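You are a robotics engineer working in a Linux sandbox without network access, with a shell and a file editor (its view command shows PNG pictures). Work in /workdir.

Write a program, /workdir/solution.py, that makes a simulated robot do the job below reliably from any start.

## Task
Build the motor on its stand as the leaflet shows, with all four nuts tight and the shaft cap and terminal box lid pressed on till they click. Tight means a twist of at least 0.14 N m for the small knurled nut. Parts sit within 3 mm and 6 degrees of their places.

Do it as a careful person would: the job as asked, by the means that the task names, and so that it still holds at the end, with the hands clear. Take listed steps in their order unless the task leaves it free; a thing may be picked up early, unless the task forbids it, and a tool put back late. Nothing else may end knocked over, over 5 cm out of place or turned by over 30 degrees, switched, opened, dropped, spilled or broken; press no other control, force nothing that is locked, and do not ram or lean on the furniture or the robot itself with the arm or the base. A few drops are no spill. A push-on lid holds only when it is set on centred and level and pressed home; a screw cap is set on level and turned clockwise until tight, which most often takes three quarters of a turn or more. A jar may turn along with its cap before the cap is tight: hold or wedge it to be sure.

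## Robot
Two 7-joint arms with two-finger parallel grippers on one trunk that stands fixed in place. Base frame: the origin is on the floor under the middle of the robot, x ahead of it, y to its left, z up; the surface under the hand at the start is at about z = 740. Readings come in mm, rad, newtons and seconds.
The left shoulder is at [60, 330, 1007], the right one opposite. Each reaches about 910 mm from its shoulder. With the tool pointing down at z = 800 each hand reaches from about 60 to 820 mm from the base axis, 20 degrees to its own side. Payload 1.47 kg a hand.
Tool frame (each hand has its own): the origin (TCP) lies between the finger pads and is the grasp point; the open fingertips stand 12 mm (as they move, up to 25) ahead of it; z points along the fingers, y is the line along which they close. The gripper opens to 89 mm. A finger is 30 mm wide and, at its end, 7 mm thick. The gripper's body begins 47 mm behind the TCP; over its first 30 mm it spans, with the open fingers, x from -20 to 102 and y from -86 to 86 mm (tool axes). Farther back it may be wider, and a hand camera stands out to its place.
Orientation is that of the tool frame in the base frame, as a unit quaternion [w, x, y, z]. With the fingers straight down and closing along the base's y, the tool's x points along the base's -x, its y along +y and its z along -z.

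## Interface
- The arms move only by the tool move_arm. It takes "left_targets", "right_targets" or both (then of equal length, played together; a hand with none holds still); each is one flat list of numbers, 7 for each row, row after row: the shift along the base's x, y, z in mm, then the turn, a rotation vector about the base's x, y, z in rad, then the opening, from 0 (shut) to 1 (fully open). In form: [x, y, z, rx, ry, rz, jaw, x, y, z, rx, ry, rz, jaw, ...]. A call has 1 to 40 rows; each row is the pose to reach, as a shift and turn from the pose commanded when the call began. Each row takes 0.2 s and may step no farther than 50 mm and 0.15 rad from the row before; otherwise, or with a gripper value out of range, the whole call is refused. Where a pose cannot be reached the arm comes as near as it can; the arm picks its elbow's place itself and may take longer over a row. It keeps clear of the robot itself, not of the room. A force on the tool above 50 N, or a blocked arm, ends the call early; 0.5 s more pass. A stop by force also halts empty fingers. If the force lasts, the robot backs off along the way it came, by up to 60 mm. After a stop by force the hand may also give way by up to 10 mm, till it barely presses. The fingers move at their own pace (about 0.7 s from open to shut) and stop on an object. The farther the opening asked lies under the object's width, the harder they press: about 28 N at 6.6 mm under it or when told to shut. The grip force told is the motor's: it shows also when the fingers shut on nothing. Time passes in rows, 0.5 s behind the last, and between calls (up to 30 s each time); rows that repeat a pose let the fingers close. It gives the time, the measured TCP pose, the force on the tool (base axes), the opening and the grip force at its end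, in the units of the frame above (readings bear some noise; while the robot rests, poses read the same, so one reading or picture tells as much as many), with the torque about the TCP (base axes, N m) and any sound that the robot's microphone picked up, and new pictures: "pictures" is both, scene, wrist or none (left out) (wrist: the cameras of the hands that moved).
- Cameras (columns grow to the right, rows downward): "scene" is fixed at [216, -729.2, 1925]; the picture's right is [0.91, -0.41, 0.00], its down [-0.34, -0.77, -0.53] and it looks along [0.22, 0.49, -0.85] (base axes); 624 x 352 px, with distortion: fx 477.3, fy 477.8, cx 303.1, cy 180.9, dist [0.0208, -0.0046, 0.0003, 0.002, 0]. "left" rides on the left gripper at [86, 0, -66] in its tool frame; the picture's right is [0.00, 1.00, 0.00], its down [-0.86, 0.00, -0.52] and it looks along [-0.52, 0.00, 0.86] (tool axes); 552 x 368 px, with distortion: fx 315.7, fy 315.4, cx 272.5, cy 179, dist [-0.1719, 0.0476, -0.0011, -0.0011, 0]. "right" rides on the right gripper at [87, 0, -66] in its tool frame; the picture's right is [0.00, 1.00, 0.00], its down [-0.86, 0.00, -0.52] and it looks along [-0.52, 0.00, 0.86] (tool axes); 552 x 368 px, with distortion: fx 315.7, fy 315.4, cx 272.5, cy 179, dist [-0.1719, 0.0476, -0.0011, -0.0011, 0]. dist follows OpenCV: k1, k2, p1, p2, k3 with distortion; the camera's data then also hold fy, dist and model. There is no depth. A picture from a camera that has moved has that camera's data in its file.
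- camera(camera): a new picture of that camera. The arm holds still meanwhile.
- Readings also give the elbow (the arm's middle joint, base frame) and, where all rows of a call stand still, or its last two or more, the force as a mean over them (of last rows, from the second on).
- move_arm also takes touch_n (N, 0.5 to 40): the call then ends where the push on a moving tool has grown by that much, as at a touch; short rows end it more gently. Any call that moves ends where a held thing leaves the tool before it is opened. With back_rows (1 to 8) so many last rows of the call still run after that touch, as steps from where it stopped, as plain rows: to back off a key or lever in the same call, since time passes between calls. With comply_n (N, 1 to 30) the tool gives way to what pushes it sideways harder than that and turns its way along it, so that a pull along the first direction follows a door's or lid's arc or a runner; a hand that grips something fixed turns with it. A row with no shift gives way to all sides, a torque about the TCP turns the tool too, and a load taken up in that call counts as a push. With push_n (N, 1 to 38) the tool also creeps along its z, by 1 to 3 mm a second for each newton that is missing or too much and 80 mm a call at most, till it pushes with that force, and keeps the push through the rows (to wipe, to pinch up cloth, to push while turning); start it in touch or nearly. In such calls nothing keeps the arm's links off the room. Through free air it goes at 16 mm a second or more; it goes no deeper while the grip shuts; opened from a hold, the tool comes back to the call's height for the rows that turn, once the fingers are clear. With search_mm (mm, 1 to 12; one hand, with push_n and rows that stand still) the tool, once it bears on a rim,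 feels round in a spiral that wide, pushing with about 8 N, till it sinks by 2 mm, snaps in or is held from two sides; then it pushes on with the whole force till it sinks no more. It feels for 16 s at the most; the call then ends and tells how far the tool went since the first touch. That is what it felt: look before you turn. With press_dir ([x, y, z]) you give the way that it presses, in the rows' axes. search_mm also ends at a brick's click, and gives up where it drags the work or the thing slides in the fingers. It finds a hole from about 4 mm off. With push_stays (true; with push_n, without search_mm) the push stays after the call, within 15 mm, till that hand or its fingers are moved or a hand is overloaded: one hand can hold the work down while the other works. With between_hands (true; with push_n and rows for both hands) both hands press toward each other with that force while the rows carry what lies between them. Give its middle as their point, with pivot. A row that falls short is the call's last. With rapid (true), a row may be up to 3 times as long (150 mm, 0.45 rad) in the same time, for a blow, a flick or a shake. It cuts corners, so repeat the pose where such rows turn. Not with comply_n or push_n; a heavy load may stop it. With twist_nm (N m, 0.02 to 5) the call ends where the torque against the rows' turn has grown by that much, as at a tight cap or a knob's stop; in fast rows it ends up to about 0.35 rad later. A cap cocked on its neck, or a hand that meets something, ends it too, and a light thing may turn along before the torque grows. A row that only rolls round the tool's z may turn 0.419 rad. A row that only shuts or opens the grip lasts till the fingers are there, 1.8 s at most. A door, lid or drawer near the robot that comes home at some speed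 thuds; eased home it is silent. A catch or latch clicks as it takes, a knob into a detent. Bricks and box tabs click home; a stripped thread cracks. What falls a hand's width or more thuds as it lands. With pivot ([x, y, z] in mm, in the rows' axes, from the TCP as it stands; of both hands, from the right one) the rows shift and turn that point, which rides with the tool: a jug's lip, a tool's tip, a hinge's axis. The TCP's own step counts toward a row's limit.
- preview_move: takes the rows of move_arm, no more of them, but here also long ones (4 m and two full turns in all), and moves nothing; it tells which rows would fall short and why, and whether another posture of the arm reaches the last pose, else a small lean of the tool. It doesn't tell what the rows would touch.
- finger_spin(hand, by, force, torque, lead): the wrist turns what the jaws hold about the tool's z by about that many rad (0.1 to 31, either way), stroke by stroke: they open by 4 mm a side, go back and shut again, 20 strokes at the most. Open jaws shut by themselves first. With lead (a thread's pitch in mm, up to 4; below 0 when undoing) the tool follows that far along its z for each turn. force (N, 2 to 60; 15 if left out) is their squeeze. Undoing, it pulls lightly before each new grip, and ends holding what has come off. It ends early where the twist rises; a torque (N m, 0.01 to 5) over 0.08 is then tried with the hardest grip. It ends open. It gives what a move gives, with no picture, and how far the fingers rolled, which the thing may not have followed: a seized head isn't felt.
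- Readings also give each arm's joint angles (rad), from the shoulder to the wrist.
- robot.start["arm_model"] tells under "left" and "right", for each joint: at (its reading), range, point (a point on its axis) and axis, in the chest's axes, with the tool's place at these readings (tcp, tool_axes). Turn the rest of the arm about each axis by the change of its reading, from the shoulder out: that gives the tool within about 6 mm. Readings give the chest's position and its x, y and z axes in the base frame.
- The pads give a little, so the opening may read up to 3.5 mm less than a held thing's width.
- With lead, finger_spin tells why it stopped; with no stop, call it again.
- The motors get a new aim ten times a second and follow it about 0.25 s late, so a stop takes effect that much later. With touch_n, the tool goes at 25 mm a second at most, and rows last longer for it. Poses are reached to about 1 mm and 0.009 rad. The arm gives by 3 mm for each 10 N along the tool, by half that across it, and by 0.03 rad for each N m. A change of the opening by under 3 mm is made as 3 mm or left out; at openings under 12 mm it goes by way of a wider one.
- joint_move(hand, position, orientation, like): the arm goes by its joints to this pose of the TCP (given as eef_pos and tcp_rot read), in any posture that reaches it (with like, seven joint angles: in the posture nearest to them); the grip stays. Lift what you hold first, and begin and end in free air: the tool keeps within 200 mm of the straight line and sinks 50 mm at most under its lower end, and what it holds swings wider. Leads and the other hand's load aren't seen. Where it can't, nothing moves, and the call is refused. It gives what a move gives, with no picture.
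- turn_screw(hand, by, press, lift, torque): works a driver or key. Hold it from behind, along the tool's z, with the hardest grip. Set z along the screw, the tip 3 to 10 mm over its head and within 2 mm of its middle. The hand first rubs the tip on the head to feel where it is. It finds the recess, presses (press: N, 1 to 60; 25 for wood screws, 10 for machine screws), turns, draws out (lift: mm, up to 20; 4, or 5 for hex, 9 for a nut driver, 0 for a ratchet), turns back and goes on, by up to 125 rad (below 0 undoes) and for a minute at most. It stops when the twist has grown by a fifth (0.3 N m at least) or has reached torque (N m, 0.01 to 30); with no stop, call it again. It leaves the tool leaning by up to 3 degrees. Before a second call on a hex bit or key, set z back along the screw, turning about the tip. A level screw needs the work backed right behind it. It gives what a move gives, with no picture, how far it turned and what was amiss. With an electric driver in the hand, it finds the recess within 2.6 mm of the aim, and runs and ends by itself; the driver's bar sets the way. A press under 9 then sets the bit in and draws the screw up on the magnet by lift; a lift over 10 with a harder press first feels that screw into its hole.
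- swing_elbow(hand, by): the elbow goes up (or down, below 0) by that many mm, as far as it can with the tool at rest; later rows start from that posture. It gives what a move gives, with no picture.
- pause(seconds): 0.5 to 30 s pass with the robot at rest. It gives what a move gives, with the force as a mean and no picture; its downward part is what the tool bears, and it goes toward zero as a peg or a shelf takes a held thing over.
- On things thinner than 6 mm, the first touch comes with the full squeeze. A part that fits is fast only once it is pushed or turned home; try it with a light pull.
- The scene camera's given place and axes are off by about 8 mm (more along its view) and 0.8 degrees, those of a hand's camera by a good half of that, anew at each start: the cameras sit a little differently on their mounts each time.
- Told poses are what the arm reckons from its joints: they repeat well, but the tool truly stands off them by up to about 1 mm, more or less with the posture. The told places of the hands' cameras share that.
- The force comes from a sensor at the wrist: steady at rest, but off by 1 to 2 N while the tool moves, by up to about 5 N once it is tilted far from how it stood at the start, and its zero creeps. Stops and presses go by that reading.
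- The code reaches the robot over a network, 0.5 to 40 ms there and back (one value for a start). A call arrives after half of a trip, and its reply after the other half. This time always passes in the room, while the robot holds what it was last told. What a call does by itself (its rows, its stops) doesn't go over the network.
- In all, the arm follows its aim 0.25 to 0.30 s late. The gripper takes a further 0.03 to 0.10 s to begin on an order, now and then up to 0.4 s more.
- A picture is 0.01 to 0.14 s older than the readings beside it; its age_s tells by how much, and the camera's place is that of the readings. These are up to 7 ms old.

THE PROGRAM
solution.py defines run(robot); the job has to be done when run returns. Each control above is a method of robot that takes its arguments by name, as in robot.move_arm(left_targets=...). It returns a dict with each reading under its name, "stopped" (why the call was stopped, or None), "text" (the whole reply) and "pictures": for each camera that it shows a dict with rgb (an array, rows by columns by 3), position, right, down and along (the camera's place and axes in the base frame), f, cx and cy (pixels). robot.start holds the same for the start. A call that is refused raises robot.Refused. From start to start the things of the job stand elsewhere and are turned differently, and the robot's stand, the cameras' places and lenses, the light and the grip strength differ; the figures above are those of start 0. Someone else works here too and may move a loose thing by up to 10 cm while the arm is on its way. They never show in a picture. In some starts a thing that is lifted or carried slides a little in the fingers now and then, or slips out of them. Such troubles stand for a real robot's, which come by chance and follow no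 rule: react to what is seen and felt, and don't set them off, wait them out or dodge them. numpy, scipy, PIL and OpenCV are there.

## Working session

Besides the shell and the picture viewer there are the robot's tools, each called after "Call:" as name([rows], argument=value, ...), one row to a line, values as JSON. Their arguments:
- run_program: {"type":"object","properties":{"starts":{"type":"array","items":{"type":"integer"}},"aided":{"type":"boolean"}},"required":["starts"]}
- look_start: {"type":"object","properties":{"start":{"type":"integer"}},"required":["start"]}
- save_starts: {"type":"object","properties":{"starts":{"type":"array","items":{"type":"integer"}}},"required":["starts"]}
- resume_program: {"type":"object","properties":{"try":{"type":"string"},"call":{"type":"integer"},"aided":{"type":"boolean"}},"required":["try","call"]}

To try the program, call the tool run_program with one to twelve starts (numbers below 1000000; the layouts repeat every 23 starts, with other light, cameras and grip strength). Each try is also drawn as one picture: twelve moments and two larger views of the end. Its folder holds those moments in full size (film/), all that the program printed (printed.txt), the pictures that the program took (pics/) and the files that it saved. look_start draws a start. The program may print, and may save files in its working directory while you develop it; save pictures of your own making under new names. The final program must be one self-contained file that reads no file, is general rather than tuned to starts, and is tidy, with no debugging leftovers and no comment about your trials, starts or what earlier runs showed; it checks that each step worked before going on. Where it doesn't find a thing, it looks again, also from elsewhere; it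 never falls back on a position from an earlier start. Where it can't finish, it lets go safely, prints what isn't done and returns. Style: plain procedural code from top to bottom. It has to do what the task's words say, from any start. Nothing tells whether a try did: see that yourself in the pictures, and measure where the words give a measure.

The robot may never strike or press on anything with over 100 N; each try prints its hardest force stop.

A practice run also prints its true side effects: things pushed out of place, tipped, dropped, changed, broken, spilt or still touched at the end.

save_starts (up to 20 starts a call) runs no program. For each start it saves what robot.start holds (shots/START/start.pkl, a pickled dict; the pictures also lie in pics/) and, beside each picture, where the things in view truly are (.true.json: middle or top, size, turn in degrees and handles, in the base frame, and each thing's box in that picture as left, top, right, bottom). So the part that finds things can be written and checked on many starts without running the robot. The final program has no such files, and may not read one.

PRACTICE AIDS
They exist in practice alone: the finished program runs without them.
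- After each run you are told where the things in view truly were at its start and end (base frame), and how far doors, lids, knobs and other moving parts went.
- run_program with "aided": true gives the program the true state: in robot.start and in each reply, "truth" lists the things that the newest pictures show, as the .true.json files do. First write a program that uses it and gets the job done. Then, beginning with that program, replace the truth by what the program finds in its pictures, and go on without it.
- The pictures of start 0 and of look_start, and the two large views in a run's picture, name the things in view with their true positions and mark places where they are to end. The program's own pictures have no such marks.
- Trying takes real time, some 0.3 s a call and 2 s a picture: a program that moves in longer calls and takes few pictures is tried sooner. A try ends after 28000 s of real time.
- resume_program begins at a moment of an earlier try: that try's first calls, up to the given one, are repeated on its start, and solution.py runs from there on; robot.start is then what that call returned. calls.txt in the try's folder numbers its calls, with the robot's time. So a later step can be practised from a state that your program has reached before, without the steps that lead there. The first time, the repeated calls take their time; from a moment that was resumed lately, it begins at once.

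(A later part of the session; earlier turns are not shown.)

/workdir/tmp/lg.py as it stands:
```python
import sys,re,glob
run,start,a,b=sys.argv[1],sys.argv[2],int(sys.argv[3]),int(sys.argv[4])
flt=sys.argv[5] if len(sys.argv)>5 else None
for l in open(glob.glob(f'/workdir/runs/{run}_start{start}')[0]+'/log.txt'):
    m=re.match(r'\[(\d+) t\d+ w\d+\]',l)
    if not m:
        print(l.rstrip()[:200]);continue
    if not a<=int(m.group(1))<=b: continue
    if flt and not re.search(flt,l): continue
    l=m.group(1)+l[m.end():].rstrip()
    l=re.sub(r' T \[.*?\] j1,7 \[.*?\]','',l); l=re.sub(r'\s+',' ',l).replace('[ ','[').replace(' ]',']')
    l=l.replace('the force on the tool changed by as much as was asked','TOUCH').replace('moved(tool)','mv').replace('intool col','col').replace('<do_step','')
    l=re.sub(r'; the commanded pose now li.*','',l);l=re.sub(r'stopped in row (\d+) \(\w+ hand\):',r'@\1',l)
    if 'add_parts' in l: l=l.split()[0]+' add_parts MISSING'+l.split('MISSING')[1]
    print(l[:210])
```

```bash
cd /workdir; python3 tmp/lg.py 041 427 421 470 | cut -c1-200; ls runs/041_start427/dbg | grep -E "^04[2-9].*jpg" | tr '\n' ' '
```

```text
421 EXAMINE rotor spot [671.5 77.5 740.] q 0.44 12s top -81 mid [674. 58.4 760.3] mv [-3.6 53.3 -21.1] z 20.3 lean 90.0 yaw -80.8 at [662.3 130.5] TRUE-est [-1. 1.6] z -5 tilt 90 yaw -171.0
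421 ** look_near
421 ** follow_up
421 ** plan_grasp rotor [662.3 130.5 760.3] -> right -261 30 True
422 L travel<travel 15 p [399.3 420.1 1059.9] tip 307.8 yaw 254/0 gap 88.8 0N F [-0.4 0.1 -0.9]
423 R travel<travel 27 p [683. 3.6 836.8] tip 75.9 yaw -261/30 gap 59.9 0N F [-0.1 0.3 0.7]
423 ** approach
424 R grasp<bring 1 p [683.1 3.5 836.9] tip 71.9 yaw -261/30 gap 17.9 0N F [-0.3 0.6 0.9]
425 R settle<grasp 2 p [683.1 1.4 819.1] tip 54.1 yaw -260/30 gap 17.9 0N F [-0.6 0.5 0.4]
426 R grasp<bring 2 p [682.8 1.6 775.9] tip 10.9 yaw -261/30 gap 17.9 0N F [-0.5 0.7 0.8]
427 R close_on<grasp 2 p [682.9 1.5 776.2] tip 11.4 yaw -261/30 gap 9.5 28N F [-0.1 0.5 0.8]
428 R rise<grasp 5 p [683.3 1.1 831.1] tip 66.3 yaw -261/30 gap 9.5 28N F [-0.3 0.4 -1.5]
428 ** grasp
429 R travel<travel 22 p [548.3 15.3 976.2] tip 211.4 yaw -247/-60 gap 7.6 28N F [-0.5 0. -2.6]
430 fit measure_hold<line_up rotor q 0.43 n 46 mv [0. 0.1 0.] z 105.9 lean 0.1 yaw -66.9 at [556.1 -0.6] TRUE-est [3.9 -11.5] z 98 tilt 19 yaw -87.0
430 fit measure_hold<line_up rotor q 0.31 n 52 mv [-0.3 0.1 -0.6] z 94.1 lean 5.8 yaw -66.9 at [560.7 -11.3] TRUE-est [2.2 -7.5] z 98 tilt 19 yaw -87.0
430 ** measure_hold held [-105.6 0.1 79.4] level -60.4
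430 fit follow_stand<line_up stand q 0.76 n 214 mv [-0.1 0.4 -0.1] z 0.0 lean 0.0 yaw -97.0 at [554.8 -1.1] TRUE-est [0.5 0.2] z 0 tilt 0 yaw -97.0
430 fit follow_stand<line_up stand q 0.75 n 214 mv [0.5 -0. 0.9] z 0.0 lean 0.0 yaw -96.9 at [554.6 -1.1] TRUE-est [0.7 0.1] z 0 tilt 0 yaw -97.0
431 R settle<line_up 2 p [547.1 15.4 969.2] tip 204.4 yaw -247/-60 gap 7.6 28N F [-0.3 0.4 -2.9]
432 R settle<line_up 2 p [548.1 14.4 969.2] tip 204.4 yaw -247/-60 gap 7.6 27N F [-0.1 0.3 -2.8]
433 R lower<feel_in 23 p [547.9 14.8 965.7] tip 200.9 yaw -247/-60 gap 7.6 27N F [-0.5 0.4 -2.4] @3 TOUCH
433 ** lower rotor foot 95.5
434 R rise<set_in 2 p [548.3 14.3 972.7] tip 207.9 yaw -247/-60 gap 7.6 28N F [0.1 0.4 -3.1]
435 R travel<travel 2 p [547.1 15.4 976.7] tip 211.9 yaw -247/-60 gap 7.6 28N F [0. 0.3 -3.1]
436 fit measure_hold<line_up rotor q 0.37 n 46 mv [0. 0. 0.] z 106.3 lean 0.4 yaw -66.9 at [554.8 -1.2] TRUE-est [4.4 -11.2] z 99 tilt 19 yaw -87.0
436 fit measure_hold<line_up rotor q 0.32 n 48 mv [0.4 0. 0.1] z 98.0 lean 7.5 yaw -66.9 at [560.5 -14.7] TRUE-est [2.3 -6.1] z 99 tilt 19 yaw -87.0
436 ** measure_hold held [-105.6 0.1 79.4] level -60.4
436 fit follow_stand<line_up stand q 0.75 n 209 mv [-0.1 -0. -0.1] z 0.0 lean 0.0 yaw -97.0 at [554.7 -1.] TRUE-est [0.6 0.1] z 0 tilt 0 yaw -97.0
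436 fit follow_stand<line_up stand q 0.76 n 207 mv [0.4 -0.1 0.7] z 0.0 lean 0.0 yaw -96.7 at [554.2 -0.9] TRUE-est [1.1 -0.] z 0 tilt 0 yaw -97.0
437 R settle<line_up 2 p [547.6 15.2 969.8] tip 205.0 yaw -247/-60 gap 7.6 28N F [-0.4 0.4 -2.9]
438 R settle<line_up 2 p [549.5 15.2 970.1] tip 205.3 yaw -247/-60 gap 7.6 28N F [-0.1 0.6 -3.1]
439 R settle<line_up 2 p [547.8 15.3 968.5] tip 203.7 yaw -247/-60 gap 7.6 28N F [-0.2 0.3 -2.6]
440 R lower<feel_in 23 p [548.2 15. 965.9] tip 201.1 yaw -247/-60 gap 7.6 28N F [-0.2 0. -2.4] @3 TOUCH
440 ** lower rotor foot 95.5
441 R rise<set_in 2 p [548.2 15.1 972.3] tip 207.5 yaw -247/-60 gap 7.6 28N F [-0.2 0.2 -3.]
442 R travel<travel 2 p [547.7 15.1 976.4] tip 211.6 yaw -247/-60 gap 7.6 28N F [0. 0.2 -2.9]
443 fit measure_hold<line_up rotor q 0.42 n 46 mv [0. -0.1 0.] z 106.2 lean 0.4 yaw -67.0 at [555.9 -1.2] TRUE-est [4.3 -11.3] z 99 tilt 19 yaw -87.0
443 fit measure_hold<line_up rotor q 0.39 n 48 mv [-0.1 0. -0.] z 98.1 lean 7.3 yaw -67.0 at [561.4 -14.4] TRUE-est [2.3 -6.2] z 99 tilt 19 yaw -87.0
443 ** measure_hold held [-105.6 0. 79.4] level -60.4
443 fit follow_stand<line_up stand q 0.76 n 209 mv [0.1 -0.2 0.1] z 0.0 lean 0.0 yaw -97.0 at [555. -1.] TRUE-est [0.3 0.1] z 0 tilt 0 yaw -97.0
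443 fit follow_stand<line_up stand q 0.76 n 209 mv [0.4 0.3 0.8] z 0.0 lean 0.0 yaw -96.8 at [554.8 -0.9] TRUE-est [0.5 0.] z 0 tilt 0 yaw -97.0
444 R settle<line_up 2 p [547.9 15.1 969.7] tip 204.9 yaw -247/-60 gap 7.6 28N F [-0.2 0.5 -2.8]
445 R lower<feel_in 23 p [548.3 15.2 965.8] tip 201.0 yaw -247/-60 gap 7.6 28N F [-0.2 0. -2.6] @3 TOUCH
445 ** lower rotor foot 95.6
446 R rise<feel_in 2 p [548.1 15.1 970.1] tip 205.3 yaw -247/-60 gap 7.6 28N F [-0.3 0.4 -3.]
447 R settle<feel_in 2 p [549.3 16.1 970.5] tip 205.7 yaw -247/-60 gap 7.6 28N F [-0.1 0.3 -3.1]
448 R settle<feel_in 2 p [548.7 16.5 970.5] tip 205.7 yaw -247/-60 gap 7.6 28N F [-0.1 0.1 -3.2]
449 R lower<feel_in 23 p [548.2 16.2 965.6] tip 200.8 yaw -247/-60 gap 7.6 28N F [-0.3 0.4 -2.5] @4 TOUCH
449 ** lower rotor foot 95.4
450 R rise<feel_in 2 p [547.8 16.5 970.2] tip 205.4 yaw -247/-60 gap 7.6 28N F [-0.3 0.2 -2.9]
451 R settle<feel_in 2 p [546.9 16.3 970.7] tip 205.9 yaw -247/-60 gap 7.6 28N F [0.1 0.5 -2.9]
452 R lower<feel_in 23 p [546.9 15.9 965.5] tip 200.7 yaw -247/-60 gap 7.6 28N F [-0.2 0. -2.4] @4 TOUCH
452 ** lower rotor foot 95.3
453 R rise<feel_in 2 p [547.2 16.1 969.9] tip 205.1 yaw -247/-60 gap 7.6 28N F [-0.4 0.3 -3.]
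454 R settle<feel_in 2 p [546. 15.7 970.2] tip 205.4 yaw -247/-60 gap 7.6 28N F [-0.4 0.5 -2.8]
455 R settle<feel_in 2 p [546.1 14.3 970.6] tip 205.8 yaw -247/-60 gap 7.6 28N F [-0.5 0.1 -2.6]
456 R settle<feel_in 2 p [546.2 15.5 969.1] tip 204.3 yaw -247/-60 gap 7.6 28N F [-0.4 0.4 -2.8]
457 R lower<feel_in 23 p [546.3 15.5 965.8] tip 201.0 yaw -247/-60 gap 7.6 28N F [0.2 0.4 -2.3] @3 TOUCH
457 ** lower rotor foot 95.6
458 R rise<feel_in 2 p [546.3 15.4 970.3] tip 205.5 yaw -247/-60 gap 7.6 29N F [0.1 0.3 -3.1]
459 R settle<feel_in 2 p [547.2 13.4 970.5] tip 205.7 yaw -247/-60 gap 7.6 28N F [0.1 0.2 -2.6]
460 R lower<feel_in 23 p [546.6 13.4 935.9] tip 171.1 yaw -247/-60 gap 7.6 28N F [-0.6 0.4 -2.9] @11 TOUCH
460 ** lower rotor foot 65.7
461 R rise<feel_in 2 p [546.9 13.2 941.1] tip 176.3 yaw -247/-60 gap 7.6 28N F [-0.1 0.2 -2.8]
462 R settle<feel_in 2 p [549. 13.5 941.3] tip 176.5 yaw -247/-60 gap 7.6 28N F [-0.2 -0.1 -3.1]
463 R lower<feel_in 16 p [548.6 13.7 936.] tip 171.2 yaw -247/-60 gap 7.6 28N F [0.1 0.5 -2.6] @4 TOUCH
463 ** lower rotor foot 65.7
464 R rise<feel_in 2 p [549.6 14.6 940.6] tip 175.8 yaw -247/-60 gap 7.6 28N F [-0.1 0. -2.5]
465 R settle<feel_in 2 p [549.6 14.5 940.7] tip 175.9 yaw -247/-60 gap 7.6 28N F [-0.1 0. -2.6]
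466 R settle<feel_in 2 p [548.9 15.1 940.8] tip 176.0 yaw -247/-60 gap 7.6 28N F [-0.2 -0.2 -2.7]
467 R settle<feel_in 2 p [549.6 15.4 940.8] tip 176.0 yaw -247/-60 gap 7.6 27N F [-0.6 -0.7 -2.6]
468 R lower<feel_in 16 p [549.6 14.7 935.7] tip 170.9 yaw -247/-60 gap 7.6 28N F [0.1 0.3 -2.9] @4 TOUCH
468 ** lower rotor foot 65.5
469 R rise<set_in 4 p [550.4 14.9 973.8] tip 209.0 yaw -247/-60 gap 7.6 28N F [-0.3 0.4 -3.1]
470 R travel<travel 2 p [548.3 15.6 976.7] tip 211.9 yaw -247/-60 gap 7.6 28N F [0. 0.3 -2.8]
0421_examine_rotor.jpg 0430_measure_hold_rotor_25.jpg 0430_measure_hold_rotor_26.jpg 0436_measure_hold_rotor_27.jpg 0436_measure_hold_rotor_28.jpg 0443_measure_hold_rotor_29.jpg 0443_measure_hold_rotor_30.jpg 0471_measure_hold_rotor_31.jpg 0471_measure_hold_rotor_32.jpg 0473_measure_hold_rotor_33.jpg 0473_measure_hold_rotor_34.jpg 0475_measure_hold_rotor_35.jpg 0475_measure_hold_rotor_36.jpg 
```

```bash
cd /workdir; for s in 418 419 421 422; do echo "#### $s"; sed -n '/STEP 3/,/STEP 4/p' runs/041_start$s/log.txt | grep "INJECT\|TROUBLE\|plan_grasp" | cut -c1-130 | sed 's/ t[0-9]* w[0-9]*//' | head -30; done; cat tmp/mon.py; cat src/dev.py | head -130
```

```text
#### 418
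[117] ** plan_grasp rotor [563.8 214.8 749. ] -> left 105 0 True
[125] INJECT TROUBLE drop rotor h70 s164
[126] !! set_in TROUBLE the rotor slipped out of the fingers
[136] ** plan_grasp rotor [489.2 140.2 760.3] -> left 236 -60 True
#### 419
[87] ** plan_grasp rotor [707.  378.6 749. ] -> left 195 0 True
[97] INJECT TROUBLE drop rotor h70 s95
[98] !! set_in TROUBLE the rotor slipped out of the fingers
[108] ** plan_grasp rotor [528.5 202.9 760.3] -> left 220 0 False
[122] ** plan_grasp rotor [460.5 387.2 760.3] -> left 240 -60 True
#### 421
[88] ** plan_grasp rotor [688.2 272.1 749. ] -> left 300 0 True
[99] INJECT TROUBLE drop rotor h71 s177
[100] !! set_in TROUBLE the rotor slipped out of the fingers
[113] ** plan_grasp rotor [556.2  67.7 760.3] -> left 204 -60 True
#### 422
[151] ** plan_grasp rotor [746.1 351.7 749. ] -> left 195 -5 True
[160] INJECT TROUBLE drop rotor h132 s73
[161] !! set_in TROUBLE the rotor slipped out of the fingers
[179] ** plan_grasp rotor [595.7 248.1 760.3] -> left 188 -60 True
[193] !! grasp TROUBLE the fingers didn't get hold of the rotor
[195] ** plan_grasp rotor [595.9 248.4 760.3] -> right 8 30 True
import sys,glob,cv2,numpy as np
# mon.py RUN_start:call ...  -> montage of examine overlays
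ims=[]
for a in sys.argv[1:]:
    r,c=a.split(':');run,st=r.split('_')
    f=sorted(glob.glob(f'/workdir/runs/{run}_start{st}/dbg/{int(c):04d}_*.jpg'))[-1]
    im=cv2.imread(f)
    if im.shape[0]!=300: im=cv2.resize(im,(450,300));im=np.hstack([im,0*im])
    cv2.putText(im,a,(5,18),0,.55,(255,255,255),1);ims.append(cv2.resize(im,(720,240)))
if len(ims)%2: ims.append(0*ims[0])
cv2.imwrite('/workdir/tmp/o.jpg',np.vstack([np.hstack(ims[i:i+2]) for i in range(0,len(ims),2)]))


# ---- development hooks
import pickle, os, sys, time, glob, traceback
np.set_printoptions(suppress=True, precision=1, linewidth=200)
cv2.setNumThreads(1)
DEV=dict(calls=0,truth=[],t=0.,wall=time.time(),n=0)
NAMES={'motor flange stand':'stand','preload washer':'washer','ball bearing':'bearing','fan motor stator':'stator','cage rotor':'rotor','brass spacer':'spacer','rear end shield':'shield','shaft seal':'seal','cooling fan':'fan','run capacitor':'capacitor','small knurled nut':'nut','terminal box lid':'lid','shaft cap':'cap'}
LOG=open('log.txt','w',buffering=1);os.makedirs('dbg',exist_ok=True)
def log(*a): print(f"[{DEV['calls']} t{DEV['t']:.0f} w{time.time()-DEV['wall']:.0f}]",*a,file=LOG)
def who(depth=2):
    f=sys._getframe(depth);out=[]
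    while f and len(out)<2:
        n=f.f_code.co_name
        if n not in('call','move','shift','g','w','<listcomp>','<genexpr>','fit_','snap','snap_'): out.append(n)
        f=f.f_back
    return '<'.join(out)
def extra(r):
    return ' | '.join(l for l in r['text'].split('\n') if not any(k in l for k in('_eef_pos','_tcp_rot','_joint angles','_elbow','chest','_force:','_ft_torque','_finger_gap','joints allow','time_s','mean force')))[:260]
class Wrap:
    def __init__(s, robot): s.r=robot; s.start=robot.start; s.Refused=robot.Refused
    def __getattr__(s, k):
        f=getattr(s.r,k)
        def g(**kw):
            try: r=f(**kw)
            except Exception as e: log('REFUSED',k,who(1),e,{a:np.round(b,2)[:14].tolist() for a,b in kw.items() if 'targets' in a});raise
            if time.time()-DEV['wall']>DEV.get('cap',5400): log('WALL CAP');raise SystemError('cap')
            DEV['calls']+=1;DEV['t']=r.get('time_s',DEV['t'])
            if r.get('truth'): DEV['truth']=r['truth']
            if k!='camera':
                n=kw.get('hand') or ('left' if 'left_targets' in kw else 'right');p=np.array(r[n+'_eef_pos']);gap=r[n+'_finger_gap']
                read(r);log(n[0].upper(),who(1),k if k!='move_arm' else len(kw[n+'_targets'])//7,'p',p,f"tip {p[2]-TABLE-tip_reach(gap):.1f} yaw {hands[n]['yaw']:.0f}/{hands[n]['pitch']:.0f} gap {gap} {r[n+'_gripper_force']:.0f}N F",np.array(r[n+'_force']),'T',r[n+'_ft_torque'],'j1,7',np.array(r[n+'_joint angles'])[[0,6]],extra(r))
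            return r
        return g
def overlay(tag,view,model,pose,others):
    u=edges_in(view,model,pose,others)[1];sc=2
    im=cv2.resize(view['rgb'][:,:,::-1],None,fx=sc,fy=sc,interpolation=cv2.INTER_CUBIC)
    for q in u: cv2.circle(im,tuple(int(t) for t in ((q+.5)*sc-.5)*16),7,(0,255,255),-1,cv2.LINE_AA,4)
    DEV['n']+=1;cv2.imwrite(f"dbg/{DEV['calls']:04d}_{tag}_{DEV['n']}.jpg",im[::-1,::-1])
def kind_of(model): return next((k for k,m in MODEL.items() if m[0] is model[0]),'?')
def truth_near(kind,p):
    T=[t for t in DEV['truth'] if NAMES.get(t['name'])==kind]
    if not T: return ''
    t=min(T,key=lambda t:np.linalg.norm((t['centre']-p)[:2]))
    return f"TRUE-est {(t['centre']-p)[:2]} z {t['foot_top_z'][0]-TABLE:.0f} tilt {t['tilt']} yaw {t['yaw']}"
def show_pose(kind,v,out,pose):
    off=np.array([2.1,0,0])*(kind=='stand')
    return f"mv {(out[0]-pose[0])@v['tool'][1]} z {out[0][2]-TABLE:.1f} lean {lean_of(out[1]):.1f} yaw {heading(out[1][:,0]):.1f} at {out[0][:2]} "+truth_near(kind,(middle_of(kind,out) if kind in PARTS else out[0])+out[1]@off)
_fit=fit
def fit_(views,model,pose,spread,others=(),*a,**k):
    out,share=_fit(views,model,pose,spread,others,*a,**k);w=who(1);kind=kind_of(model)
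    if 'slide_to_fit' not in w and 'refined' not in w:
        v=views[0]
        log(f"  fit {w} {kind} q {share:.2f} n {len(edges_in(v,model,out,others)[0])}",show_pose(kind,v,out,pose))
        if 'follow_stand' not in w: overlay(w.split('<')[0]+'_'+kind,v,model,out,others)
    return out,share
fit=fit_
_identify=identify
def identify(view,kind,spot,within,expected=None):
    out,q=_identify(view,kind,spot,within,expected)
    if not expected: return out,q
    log(f"  identify {kind} q {q:.2f} col {colour_share(view,kind,out):.2f}",show_pose(kind,view,out,expected or (spot,None)))
    overlay('identify_'+kind,view,loose_model(kind,out),out,());return out,q
_fit_fallen=fit_fallen
def fit_fallen(views,kind,spot,others):
    t=time.process_time();out,q=_fit_fallen(views,kind,spot,others)
    log(f"  EXAMINE {kind} spot {spot} q {q:.2f} {time.process_time()-t:.0f}s top {heading(out[1][:,2]):.0f} mid {middle_of(kind,out)}",show_pose(kind,views[0],out,(spot,None)))
    ims=[]
    for v in views:
        u=np.clip(project(v,middle_of(kind,out)[None])[0].astype(int),0,(551,367));h=int(np.clip(PARTS[kind].radius*2.5,50,100));sc=150/h
        im=cv2.resize(cv2.copyMakeBorder(v['rgb'][:,:,::-1],200,200,200,200,0)[u[1]+200-h:u[1]+200+h,u[0]+200-h:u[0]+200+h],(300,300),interpolation=cv2.INTER_CUBIC)
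        for p in edges_in(v,loose_model(kind,out),out,others)[1][::2]: cv2.circle(im,tuple(int(x) for x in (p-u+h+.5)*sc*16),8,(0,255,255),-1,cv2.LINE_AA,4)
        ims.append(im[::-1,::-1])
    cv2.imwrite(f"dbg/{DEV['calls']:04d}_examine_{kind}.jpg",np.hstack(ims))
    return out,q
_snap=snap
def snap_(name):
    v=_snap(name);h=hands[name]
    pickle.dump(dict(view={k:x for k,x in v.items() if k not in('rgb','image')},png=cv2.imencode('.png',v['rgb'])[1],hand=h,truth=DEV['truth'],who=who(1),
        state={k:state.get(k) for k in('stand','done','parts','supports','fast','released')}),open(f"dbg/{DEV['calls']:04d}.pkl",'wb'))
    return v
snap=snap_
def traced(fn,show):
    def w(*a,**k):
        try: out=fn(*a,**k)
        except Trouble as e: log('!!',fn.__name__,'TROUBLE',e);raise
        log('**',fn.__name__,show(out,*a));return out
    return w
plan_grasp=traced(plan_grasp,lambda o,p,s:f"{p['kind']} {p['pose'][0]} -> {o[0]} {o[1]:.0f} {o[2]} {o[3]}")
plan_set_down=traced(plan_set_down,lambda o,*a:f"{o[0][0]} tilt {tilt_of(o[0])} yaw {o[1]:.0f}")
calibrate=traced(calibrate,lambda o,n,*a:f"{n} {o[0][0]} {heading(o[0][1][:,0]):.1f} q {o[1]:.2f} {hands[n]['mount'][0]}")
find_stand=traced(find_stand,lambda o,*a:round(o[0],2))
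add_parts=traced(add_parts,lambda o,*a:' '.join(f"{p['kind']}{p['pose'][0][:2].round()}" for p in state['parts'])+' MISSING '+str([k for k in PARTS if missing(k)]))
find_in_place=traced(find_in_place,lambda o,n,s:f"{s.kind} {o[0] and round(o[0][0][2]-TABLE,1)} {o[1]} fast {state['fast']}")
measure_hold=traced(measure_hold,lambda o,n,v:f"held {hands[n]['held'][0]} level {level_pitch(n):.1f}")
stray_spots=traced(stray_spots,lambda o,v,k,*a:f"{k} {[list(np.round(q)) for q in o[:5]]}")
lower=traced(lower,lambda o,n,z,f:f"{hands[n]['kind']} foot {o:.1f}")
start_thread=traced(start_thread,lambda o,n,s:f"{o} foot {foot_height(n):.1f}")
for _n in 'draw_clear approach grasp set_in set_down free_hands follow_up look_near look_everywhere'.split(): globals()[_n]=traced(globals()[_n],lambda *a:'')
START=int(os.getcwd().split('_start')[-1])
if os.path.exists('/workdir/tmp/inject.py'): exec(open('/workdir/tmp/inject.py').read())
_tamp=tamp
def tamp(name,step):
    snap(name);log('** before tamp',truth_near(step.kind,placed_at(step)[0]));_tamp(name,step)
find_stand_again=traced(find_stand_again,lambda *a:state['stand'][0])
_do_step=do_step
def do_step(step):
    pickle.dump(dict(hands=hands,state={k:v for k,v in state.items() if k!='robot'},calls=DEV['calls']),open(f"ck_{DEV['t']:.1f}.pkl",'wb'))
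    if state['done']>=DEV.get('stop',99): raise SystemError('stop')
    log('=== STEP',state['done'],step.kind)
    try: _do_step(step)
    except Trouble as e:
        log('FAILED STEP',step.kind,e);print('FAILED STEP',step.kind,e)
        if not DEV.get('goon') or step.kind in('stator','rotor','shield'): raise
        with suppress(Trouble): free_hands(step)
_begin=begin
def begin(robot):
    if robot.start['time_s']<1: return _begin(robot)
    start=os.getcwd().split('_start')[-1]
    d=pickle.load(open(min(sorted(glob.glob(f"/workdir/runs/*_start{start}/ck_*.pkl")),key=lambda f:abs(float(f.split('ck_')[1][:-4])-robot.start['time_s'])),'rb'))
    hands.update(d['hands']);state.update(d['state'],robot=robot);DEV.update(calls=d['calls'],t=robot.start['time_s']);read(robot.start)
    if 'likely' not in state: state['likely']=0.35+0.25*cv2.fillConvexPoly(np.zeros(state['bare'].shape,np.uint8),cv2.convexHull(cv2.findNonZero(state['bare'].astype(np.uint8))),1)+0.4*ndimage.binary_dilation(state['bare'],iterations=3)
_run=globals().get('experiment',run)
def run(robot):
    try: _run(Wrap(robot))
    except SystemError: pass
    except Exception: log(traceback.format_exc());print('CRASH',traceback.format_exc()[-200:])
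    import resource;log('END',state.get('done'),'rss',resource.getrusage(resource.RUSAGE_SELF).ru_maxrss//1024)
```

```bash
cd /workdir; ls runs/041_start413/dbg runs/041_start416/dbg runs/041_start423/dbg | grep measure_hold_rotor | tr '\n' ' '; for s in 413 416 423 422 418 419 421; do echo "## $s"; grep "measure_hold" runs/041_start$s/log.txt | grep -v "washer\|bearing\|stator\|spacer" | sed 's/ t[0-9]* w[0-9]*//; s/  */ /g' | grep -A2 "rotor" | head -6 | cut -c1-200; done
python3 - <<'E'
import cv2,glob,numpy as np
fs=['runs/041_start427/dbg/0430_measure_hold_rotor_26.jpg']
for s in (413,416,423):
    fs.append(sorted(glob.glob(f'runs/041_start{s}/dbg/*measure_hold_rotor*'))[1])
ims=[cv2.resize(cv2.imread(f),(736,490)) for f in fs]
cv2.imwrite('tmp/o.jpg',np.vstack([np.hstack(ims[:2]),np.hstack(ims[2:])]))
E
```

```text
0158_measure_hold_rotor_18.jpg 0158_measure_hold_rotor_19.jpg 0165_measure_hold_rotor_20.jpg 0165_measure_hold_rotor_21.jpg 0171_measure_hold_rotor_22.jpg 0171_measure_hold_rotor_23.jpg 0198_measure_hold_rotor_24.jpg 0198_measure_hold_rotor_25.jpg 0436_measure_hold_rotor_27.jpg 0436_measure_hold_rotor_28.jpg 0442_measure_hold_rotor_29.jpg 0442_measure_hold_rotor_30.jpg 0158_measure_hold_rotor_21.jpg 0158_measure_hold_rotor_22.jpg 0165_measure_hold_rotor_23.jpg 0165_measure_hold_rotor_24.jpg 0171_measure_hold_rotor_25.jpg 0171_measure_hold_rotor_26.jpg 0199_measure_hold_rotor_27.jpg 0199_measure_hold_rotor_28.jpg 0259_measure_hold_rotor_30.jpg 0259_measure_hold_rotor_31.jpg 0264_measure_hold_rotor_32.jpg 0264_measure_hold_rotor_33.jpg 0270_measure_hold_rotor_34.jpg 0270_measure_hold_rotor_35.jpg 0297_measure_hold_rotor_36.jpg 0297_measure_hold_rotor_37.jpg 0262_measure_hold_rotor_18.jpg 0262_measure_hold_rotor_19.jpg 0270_measure_hold_rotor_20.jpg 0270_measure_hold_rotor_21.jpg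 0276_measure_hold_rotor_22.jpg 0276_measure_hold_rotor_23.jpg 0304_measure_hold_rotor_24.jpg 0304_measure_hold_rotor_25.jpg ## 413
[158] fit measure_hold<line_up rotor q 0.28 n 41 mv [-0. -0. -0.] z 105.8 lean 0.2 yaw -75.6 at [570.5 -70.9] TRUE-est [ 4.4 -12.9] z 103 tilt 15 yaw -59.0
[158] fit measure_hold<line_up rotor q 0.36 n 46 mv [ 0.2 -0. -0.2] z 108.2 lean 2.2 yaw -75.6 at [569.5 -66.9] TRUE-est [ 4.8 -14.4] z 103 tilt 15 yaw -59.0
[158] ** measure_hold held [-104.5 -0. 80.2] level -59.8
[165] fit measure_hold<line_up rotor q 0.32 n 41 mv [-0. 0. -0.] z 106.0 lean 0.2 yaw -75.6 at [567.9 -68.2] TRUE-est [ 4.1 -12.5] z 103 tilt 15 yaw -59.0
[165] fit measure_hold<line_up rotor q 0.31 n 37 mv [0.2 0. 0.5] z 103.0 lean 9.0 yaw -75.6 at [563.4 -50.8] TRUE-est [ 5.8 -19.1] z 103 tilt 15 yaw -59.0
[165] ** measure_hold held [-104.5 -0. 80.2] level -59.8
## 416
[158] fit measure_hold<line_up rotor q 0.32 n 47 mv [ 0. -0. 0.] z 105.6 lean 0.3 yaw 58.4 at [577.9 18.8] TRUE-est [ 6.9 11.9] z 100 tilt 16 yaw -46.0
[158] fit measure_hold<line_up rotor q 0.28 n 140 mv [-0. -0.2 0.8] z 110.1 lean 15.1 yaw 58.4 at [594. 45.5] TRUE-est [0.9 1.7] z 100 tilt 16 yaw -46.0
[158] ** measure_hold held [-104.5 -0. 80.8] level -59.9
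[165] fit measure_hold<line_up rotor q 0.35 n 47 mv [-0. -0. -0.] z 105.1 lean 0.3 yaw 58.4 at [576.2 19.7] TRUE-est [ 6.6 11.7] z 100 tilt 17 yaw -46.0
[165] fit measure_hold<line_up rotor q 0.24 n 140 mv [-0. -0.1 0.5] z 108.4 lean 15.4 yaw 58.4 at [592.2 46.2] TRUE-est [0.6 1.6] z 100 tilt 17 yaw -46.0
[165] ** measure_hold held [-104.5 -0. 80.8] level -59.9
## 423
[262] fit measure_hold<line_up rotor q 0.39 n 47 mv [-0. 0. -0.] z 105.7 lean 0.2 yaw -71.9 at [428.1 4.4] TRUE-est [ 2.9 -10.1] z 100 tilt 10 yaw -87.0
[262] fit measure_hold<line_up rotor q 0.33 n 44 mv [0.2 0. 0.1] z 102.8 lean 7.1 yaw -71.9 at [423.7 17.8] TRUE-est [ 4.5 -15.3] z 100 tilt 10 yaw -87.0
[262] ** measure_hold held [-104.7 0. 80.8] level -59.8
[270] fit measure_hold<line_up rotor q 0.33 n 48 mv [-0. -0.1 -0. ] z 106.0 lean 0.2 yaw -71.9 at [428.1 4.6] TRUE-est [ 2.9 -10.4] z 100 tilt 10 yaw -87.0
[270] fit measure_hold<line_up rotor q 0.50 n 42 mv [ 0.5 -0. 0.8] z 91.4 lean 3.8 yaw -71.9 at [425.8 11.6] TRUE-est [ 3.8 -13. ] z 100 tilt 10 yaw -87.0
[270] ** measure_hold held [-104.7 -0. 80.8] level -59.8
## 422
[204] fit measure_hold<line_up rotor q 0.20 n 39 mv [ 0. -0. 0.] z 111.2 lean 0.4 yaw 127.8 at [580.6 53.1] TRUE-est [-10.8 13.4] z 105 tilt 25 yaw 176.0
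[204] fit measure_hold<line_up rotor q 0.46 n 136 mv [-1.7 -0. 0. ] z 114.0 lean 26.0 yaw 127.9 at [549.6 93.3] TRUE-est [ 0.9 -1.9] z 105 tilt 25 yaw 176.0
[204] ** measure_hold held [-77.7 -0.1 123.3] level -34.5
[206] fit measure_hold<line_up rotor q 0.36 n 132 mv [-0. 0.1 -0. ] z 101.0 lean 0.4 yaw 127.7 at [578.7 52. ] TRUE-est [ 2. -1.5] z 104 tilt 5 yaw 173.0
[206] fit measure_hold<line_up rotor q 0.78 n 93 mv [-0.1 -0. -0.6] z 100.8 lean 4.4 yaw 127.7 at [583.8 45.1] TRUE-est [0.1 1.2] z 104 tilt 5 yaw 173.0
[206] ** measure_hold held [-84.9 -0.1 118.6] level -38.7
## 418
[144] fit measure_hold<line_up rotor q 0.30 n 283 mv [-0. -0.1 -0. ] z 105.4 lean 0.4 yaw -111.3 at [580.7 21.1] TRUE-est [-3.2 -4.9] z 103 tilt 9 yaw -96.0
[144] fit measure_hold<line_up rotor q 0.65 n 284 mv [-0.5 -0.2 0.1] z 106.7 lean 8.3 yaw -111.3 at [574.4 5.4] TRUE-est [-0.7 1. ] z 103 tilt 9 yaw -96.0
[144] ** measure_hold held [ 44.9 -0.2 132.2] level 21.5
[146] fit measure_hold<line_up rotor q 0.62 n 284 mv [ 0.1 -0. 0. ] z 106.8 lean 0.3 yaw -111.4 at [582.9 21.5] TRUE-est [-1. 0.9] z 106 tilt 0 yaw -97.0
[146] fit measure_hold<line_up rotor q 0.67 n 285 mv [-0.4 -0. 0.3] z 106.1 lean 0.2 yaw -111.4 at [582.7 20.9] TRUE-est [-0.9 1.1] z 106 tilt 0 yaw -97.0
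[146] ** measure_hold held [ 44.9 -0.2 132.2] level 21.5
## 419
[131] fit measure_hold<line_up rotor q 0.30 n 283 mv [-0. -0. 0.] z 106.3 lean 0.2 yaw -139.9 at [516.4 19.1] TRUE-est [-4.4 -4.3] z 103 tilt 9 yaw -35.0
[131] fit measure_hold<line_up rotor q 0.69 n 284 mv [ 1.2 0. -0.4] z 107.8 lean 9.5 yaw -139.9 at [501.7 6.6] TRUE-est [1.1 0.5] z 103 tilt 9 yaw -35.0
[131] ** measure_hold held [ 43.5 0. 132.8] level 20.7
[133] fit measure_hold<line_up rotor q 0.62 n 284 mv [ 0.1 -0. 0. ] z 105.9 lean 0.1 yaw -140.0 at [516.5 19. ] TRUE-est [1.5 0.9] z 105 tilt 1 yaw -35.0
[133] fit measure_hold<line_up rotor q 0.67 n 283 mv [-0.4 -0.1 -0. ] z 106.1 lean 0.8 yaw -140.0 at [517.7 20.1] TRUE-est [1.1 0.5] z 105 tilt 1 yaw -35.0
[133] ** measure_hold held [ 43.6 -0. 132.8] level 20.7
## 421
[121] fit measure_hold<line_up rotor q 0.36 n 283 mv [-0. -0.1 -0. ] z 105.7 lean 0.2 yaw -120.4 at [630.8 -9.5] TRUE-est [-2.6 -3.3] z 101 tilt 6 yaw 135.0
[121] fit measure_hold<line_up rotor q 0.68 n 287 mv [ 0.4 -0. -0.1] z 103.3 lean 6.6 yaw -120.4 at [623.8 -21.6] TRUE-est [0. 1.3] z 101 tilt 6 yaw 135.0
[121] ** measure_hold held [ 48.8 -0. 133.5] level 23.2
[123] fit measure_hold<line_up rotor q 0.64 n 287 mv [ 0.1 -0.1 0. ] z 107.0 lean 0.1 yaw -120.3 at [632. -10.3] TRUE-est [1. 2.1] z 107 tilt 1 yaw 135.0
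[123] fit measure_hold<line_up rotor q 0.68 n 288 mv [ 0.6 -0. -0.1] z 106.9 lean 0.2 yaw -120.3 at [632.3 -9.8] TRUE-est [1. 2.] z 107 tilt 1 yaw 135.0
[123] ** measure_hold held [ 48.8 -0.1 133.5] level 23.2
```

View /workdir/tmp/o.jpg

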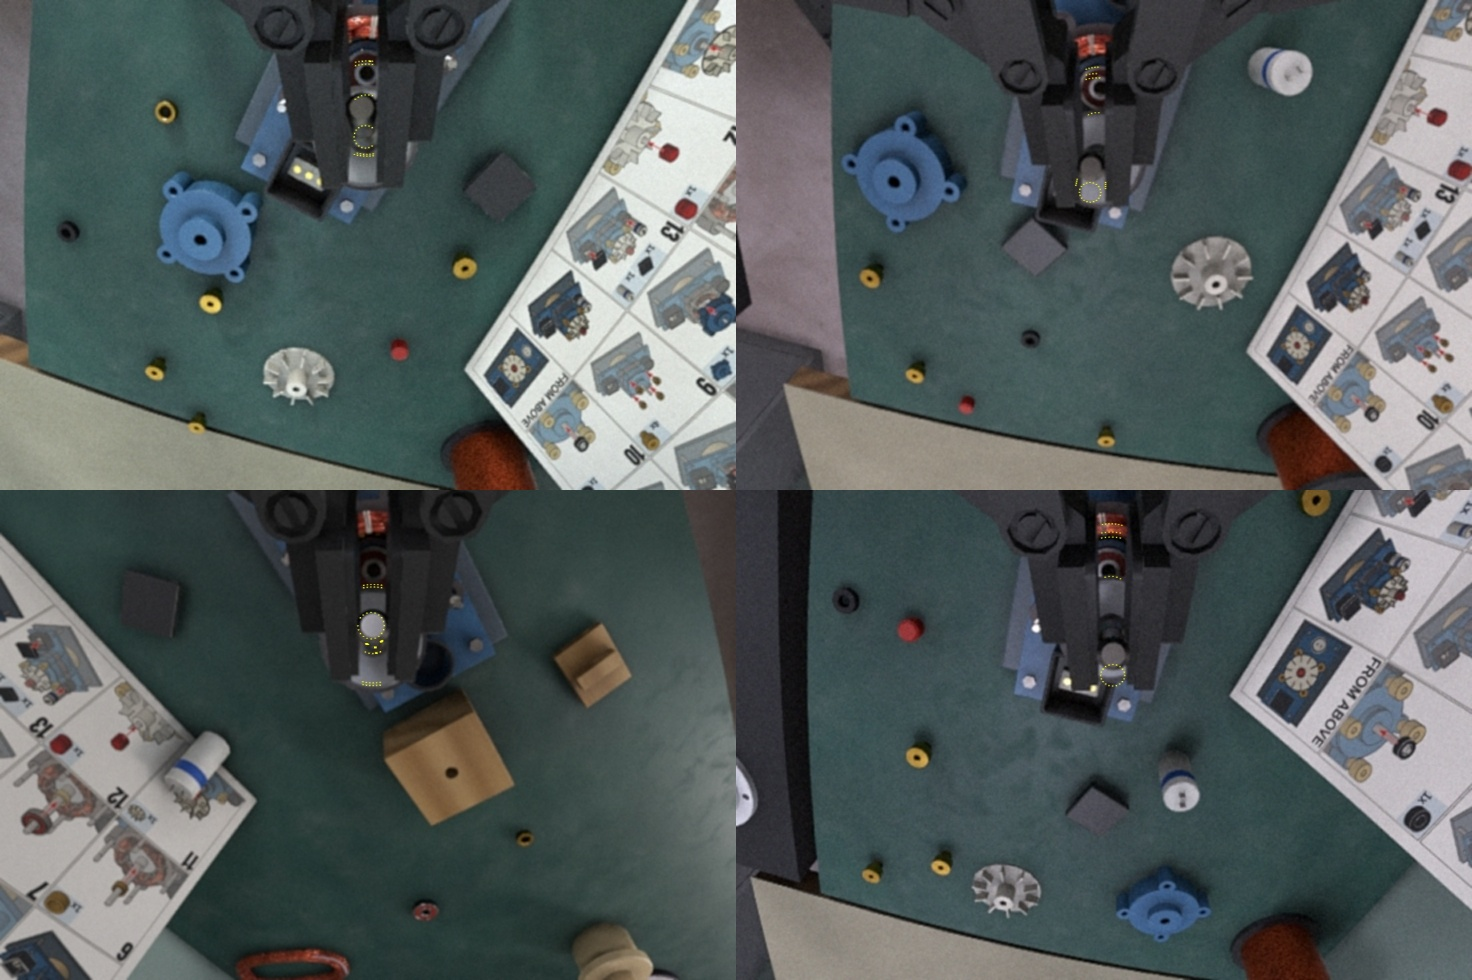

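```bash
cd /workdir/tmp; grep -n "def tilt_of" -A22 ../src/*.py | cut -c1-160 | head -60; grep -n "def laid_on" -A14 ../src/*.py | cut -c1-160; python3 tmp/lg.py 2>/dev/null; cd ..; python3 tmp/lg.py 041 415 171 232 | grep -v "travel<travel" | cut -c1-190
```

```text
../src/50_finding.py:140:def tilt_of(pose):
../src/50_finding.py-141-    """0 for a part on its foot, 90 on its side, 180 on its head."""
../src/50_finding.py-142-    return 90 * round(lean_of(pose[1]) / 90)
../src/50_finding.py-143-
../src/50_finding.py-144-
../src/50_finding.py-145-def leans(kind, pose):
../src/50_finding.py-146-    """Whether a part lies in none of its usual ways."""
../src/50_finding.py-147-    return all(abs(lean_of(pose[1]) - tilt) > 8 for tilt in PARTS[kind].tilts)
../src/50_finding.py-148-
../src/50_finding.py-149-
../src/50_finding.py-150-def girth(kind):
../src/50_finding.py-151-    return max(size[3] for _, _, size in MODEL[kind])
../src/50_finding.py-152-
../src/50_finding.py-153-
../src/50_finding.py-154-def middle_of(kind, pose):
../src/50_finding.py-155-    return pose[0] + pose[1][:, 2] * PARTS[kind].height / 2
../src/50_finding.py-156-
../src/50_finding.py-157-
../src/50_finding.py-158-def spot_under(kind, pose):
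../src/50_finding.py-159-    """The point of the surface under a part's middle."""
../src/50_finding.py-160-    return np.r_[middle_of(kind, pose)[:2], rim_of(MODEL[kind], pose)[:, 2].min()]
../src/50_finding.py-161-
../src/50_finding.py-162-
../src/50_finding.py:173:def laid_on(kind, spot, axes):
../src/50_finding.py-174-    """The resting pose on spot that is nearest to these axes."""
../src/50_finding.py-175-    tilt = tilt_of((spot, axes))
../src/50_finding.py-176-    return resting(kind, spot, tilt, heading(axes[:, 2 if tilt == 90 else 0]))
../src/50_finding.py-177-
../src/50_finding.py-178-
../src/50_finding.py-179-def on_support(kind, pose):
../src/50_finding.py-180-    return kind in SUPPORT and abs(pose[0][2] - TABLE - SUPPORT[kind][1]) < 0.5 and lean_of(pose[1]) < 1
../src/50_finding.py-181-
../src/50_finding.py-182-
../src/50_finding.py-183-def loose_model(kind, pose):
../src/50_finding.py-184-    """A loose part's model, with its support if it is on one."""
../src/50_finding.py-185-    if on_support(kind, pose):
../src/50_finding.py-186-        return MODEL[kind] + MODEL[SUPPORT[kind][0]]
../src/50_finding.py-187-    return with_all_edges(MODEL[kind]) if tilt_of(pose) else MODEL[kind]
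171 EXAMINE rotor spot [417.6 315.6 740.] q 0.03 11s top -42 mid [361.3 266.9 817.7] mv [100. 67.4 -61.5] z 77.7 lean 90.0 yaw -41.7 at [306.8 315.5] TRUE-est [258.7 -144.9] z -16 tilt 39 ya
171 ** look_near
171 ** follow_up
171 ** plan_grasp rotor [608.3 165.3 743.2] -> right -76 -30.0 True
173 ** approach
174 R grasp<bring 1 p [628.8 85.4 915.9] tip 150.9 yaw -76/-30 gap 18.1 0N F [0.8 -0.4 0.3]
175 R settle<grasp 2 p [630. 83. 896.6] tip 131.6 yaw -76/-30 gap 18.1 0N F [0.8 -0.4 0.4]
176 R settle<grasp 2 p [629.7 84.8 897.5] tip 132.5 yaw -76/-30 gap 18.1 0N F [0.8 -0.4 0.5]
177 R settle<grasp 2 p [630.3 83.2 897.5] tip 132.5 yaw -76/-30 gap 18.1 0N F [0.7 -0.3 0.5]
178 R settle<grasp 2 p [628.4 83.1 897.4] tip 132.4 yaw -76/-30 gap 18.1 0N F [0.7 -0.3 0.4]
179 R grasp<bring 2 p [631.1 82.6 880.2] tip 115.2 yaw -76/-30 gap 18.4 1N F [2.7 -1.2 0.9] @2 TOUCH
180 R grasp<bring 2 p [630.3 83.4 881.2] tip 116.2 yaw -76/-30 gap 18.4 1N F [3.2 -1.2 1.5]
181 R rise<grasp 5 p [629.5 83.3 930.3] tip 165.3 yaw -76/-30 gap 18.1 0N F [0.8 -0.4 0.2]
189 EXAMINE rotor spot [619.6 121.1 740.1] q 0.38 11s top -79 mid [619.2 121.2 799.] mv [-5.6 48.3 -5.2] z 4.5 lean 41.6 yaw -36.8 at [609.8 168.8] TRUE-est [0.8 0.8] z -16 tilt 39 yaw -145.
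189 !! grasp TROUBLE the fingers didn't get hold of the rotor
190 L open_fingers<free_hands 2 p [630.5 129.1 894.4] tip 142.3 yaw 220/-10 gap 88.8 0N F [-0.2 0.4 0.5]
191 L rise<free_hands 5 p [630.8 129.1 944.5] tip 192.4 yaw 220/-10 gap 88.8 0N F [-0.3 0.3 0.1]
191 ** free_hands
191 ** plan_grasp rotor [609.8 168.8 744.5] -> right -259 30.0 True
193 ** approach
194 R grasp<bring 1 p [626.7 83.3 913.2] tip 148.2 yaw -259/30 gap 17.6 0N F [1.1 -0.1 0.2]
195 R settle<grasp 2 p [627.9 81.4 893.8] tip 128.8 yaw -259/30 gap 17.6 0N F [0.9 -0.2 0.3]
196 R settle<grasp 2 p [627.2 82.1 894.2] tip 129.2 yaw -259/30 gap 17.6 0N F [1. -0.2 0.3]
197 R grasp<bring 2 p [628.2 81.5 881.1] tip 116.1 yaw -259/30 gap 17.6 0N F [1.1 -1.1 0.8] @2 TOUCH
198 R grasp<bring 2 p [627.8 81.8 881.2] tip 116.2 yaw -259/30 gap 17.6 0N F [1.2 -1.3 0.9]
199 R rise<grasp 5 p [627.1 81.8 931.4] tip 166.4 yaw -259/30 gap 17.6 0N F [0.9 -0.3 0.1]
201 L unwind<make_room joint_move p [400.2 420.3 1060.1] tip 308.0 yaw 50/0 gap 88.8 0N F [-0.7 0.5 -0.4]
207 EXAMINE rotor spot [619.2 121.2 741.2] q 0.36 12s top -81 mid [618.6 121.9 797.6] mv [-8.6 53.3 -8.4] z 7.9 lean 47.1 yaw -51.0 at [610.7 174.7] TRUE-est [1.4 0.1] z -16 tilt 39 yaw -145
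207 !! grasp TROUBLE the fingers didn't get hold of the rotor
208 L open_fingers<free_hands 2 p [630. 129.3 894.9] tip 142.8 yaw 220/-10 gap 88.8 0N F [0. 0.3 0.]
209 L rise<free_hands 5 p [629.8 129.1 945.3] tip 193.2 yaw 220/-10 gap 88.8 0N F [-0.5 0.3 -0.5]
209 ** free_hands
209 ** plan_grasp rotor [610.7 174.7 747.9] -> left 279 0.0 True
210 ** approach
211 L grasp<bring 1 p [617. 135.8 901.9] tip 139.4 yaw 279/0 gap 50.8 0N F [-0.2 0.2 -0.1]
212 L settle<grasp 2 p [616.9 136.1 882.8] tip 120.3 yaw 279/0 gap 50.8 0N F [-0.7 0.2 0.4]
213 L grasp<bring 2 p [617.2 136.5 803.9] tip 41.4 yaw 279/0 gap 50.8 0N F [-0.2 0. 0.1]
214 L close_on<grasp 2 p [617. 136.4 804.1] tip 40.7 yaw 279/0 gap 44.0 28N F [-0.5 -0.4 0.4]
215 L grasp<bring 2 p [617. 136.4 804.1] tip 41.6 yaw 279/0 gap 50.5 0N F [-0.2 0.1 -0.1]
216 L rise<grasp 5 p [616.9 136.5 853.7] tip 91.2 yaw 279/0 gap 50.5 0N F [-0.3 0.1 -0.3]
223 EXAMINE rotor spot [618.6 121.9 744.2] q 0.38 11s top -79 mid [619.2 121.3 798.8] mv [-7.1 47.7 -1.8] z 4.6 lean 42.1 yaw -78.2 at [609.5 169.3] TRUE-est [0.8 0.7] z -16 tilt 39 yaw -145
223 !! grasp TROUBLE the fingers didn't get hold of the rotor
224 L open_fingers<free_hands 2 p [628.6 128.7 898.3] tip 146.2 yaw 220/-10 gap 88.8 0N F [-0.3 0.5 0.2]
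225 L rise<free_hands 5 p [629. 128.6 948.6] tip 196.5 yaw 220/-10 gap 88.8 0N F [-0.3 0. -0.2]
225 ** free_hands
225 ** plan_grasp rotor [609.5 169.3 744.6] -> right -79 -50.0 True
228 ** approach
229 R grasp<bring 1 p [628.1 77.7 911.8] tip 146.8 yaw -79/-50 gap 18.4 0N F [1.3 -0.1 0.7]
230 R settle<grasp 2 p [628.9 74.8 893.] tip 128.0 yaw -79/-50 gap 18.4 0N F [1.2 -0.2 0.7]
231 R grasp<bring 2 p [630.3 73.3 875.8] tip 110.8 yaw -79/-50 gap 18.4 0N F [2.2 -3.3 1.7] @2 TOUCH
232 R grasp<bring 2 p [629.4 74.1 877.2] tip 112.2 yaw -79/-50 gap 18.4 0N F [1.8 -0.8 0.6]
```

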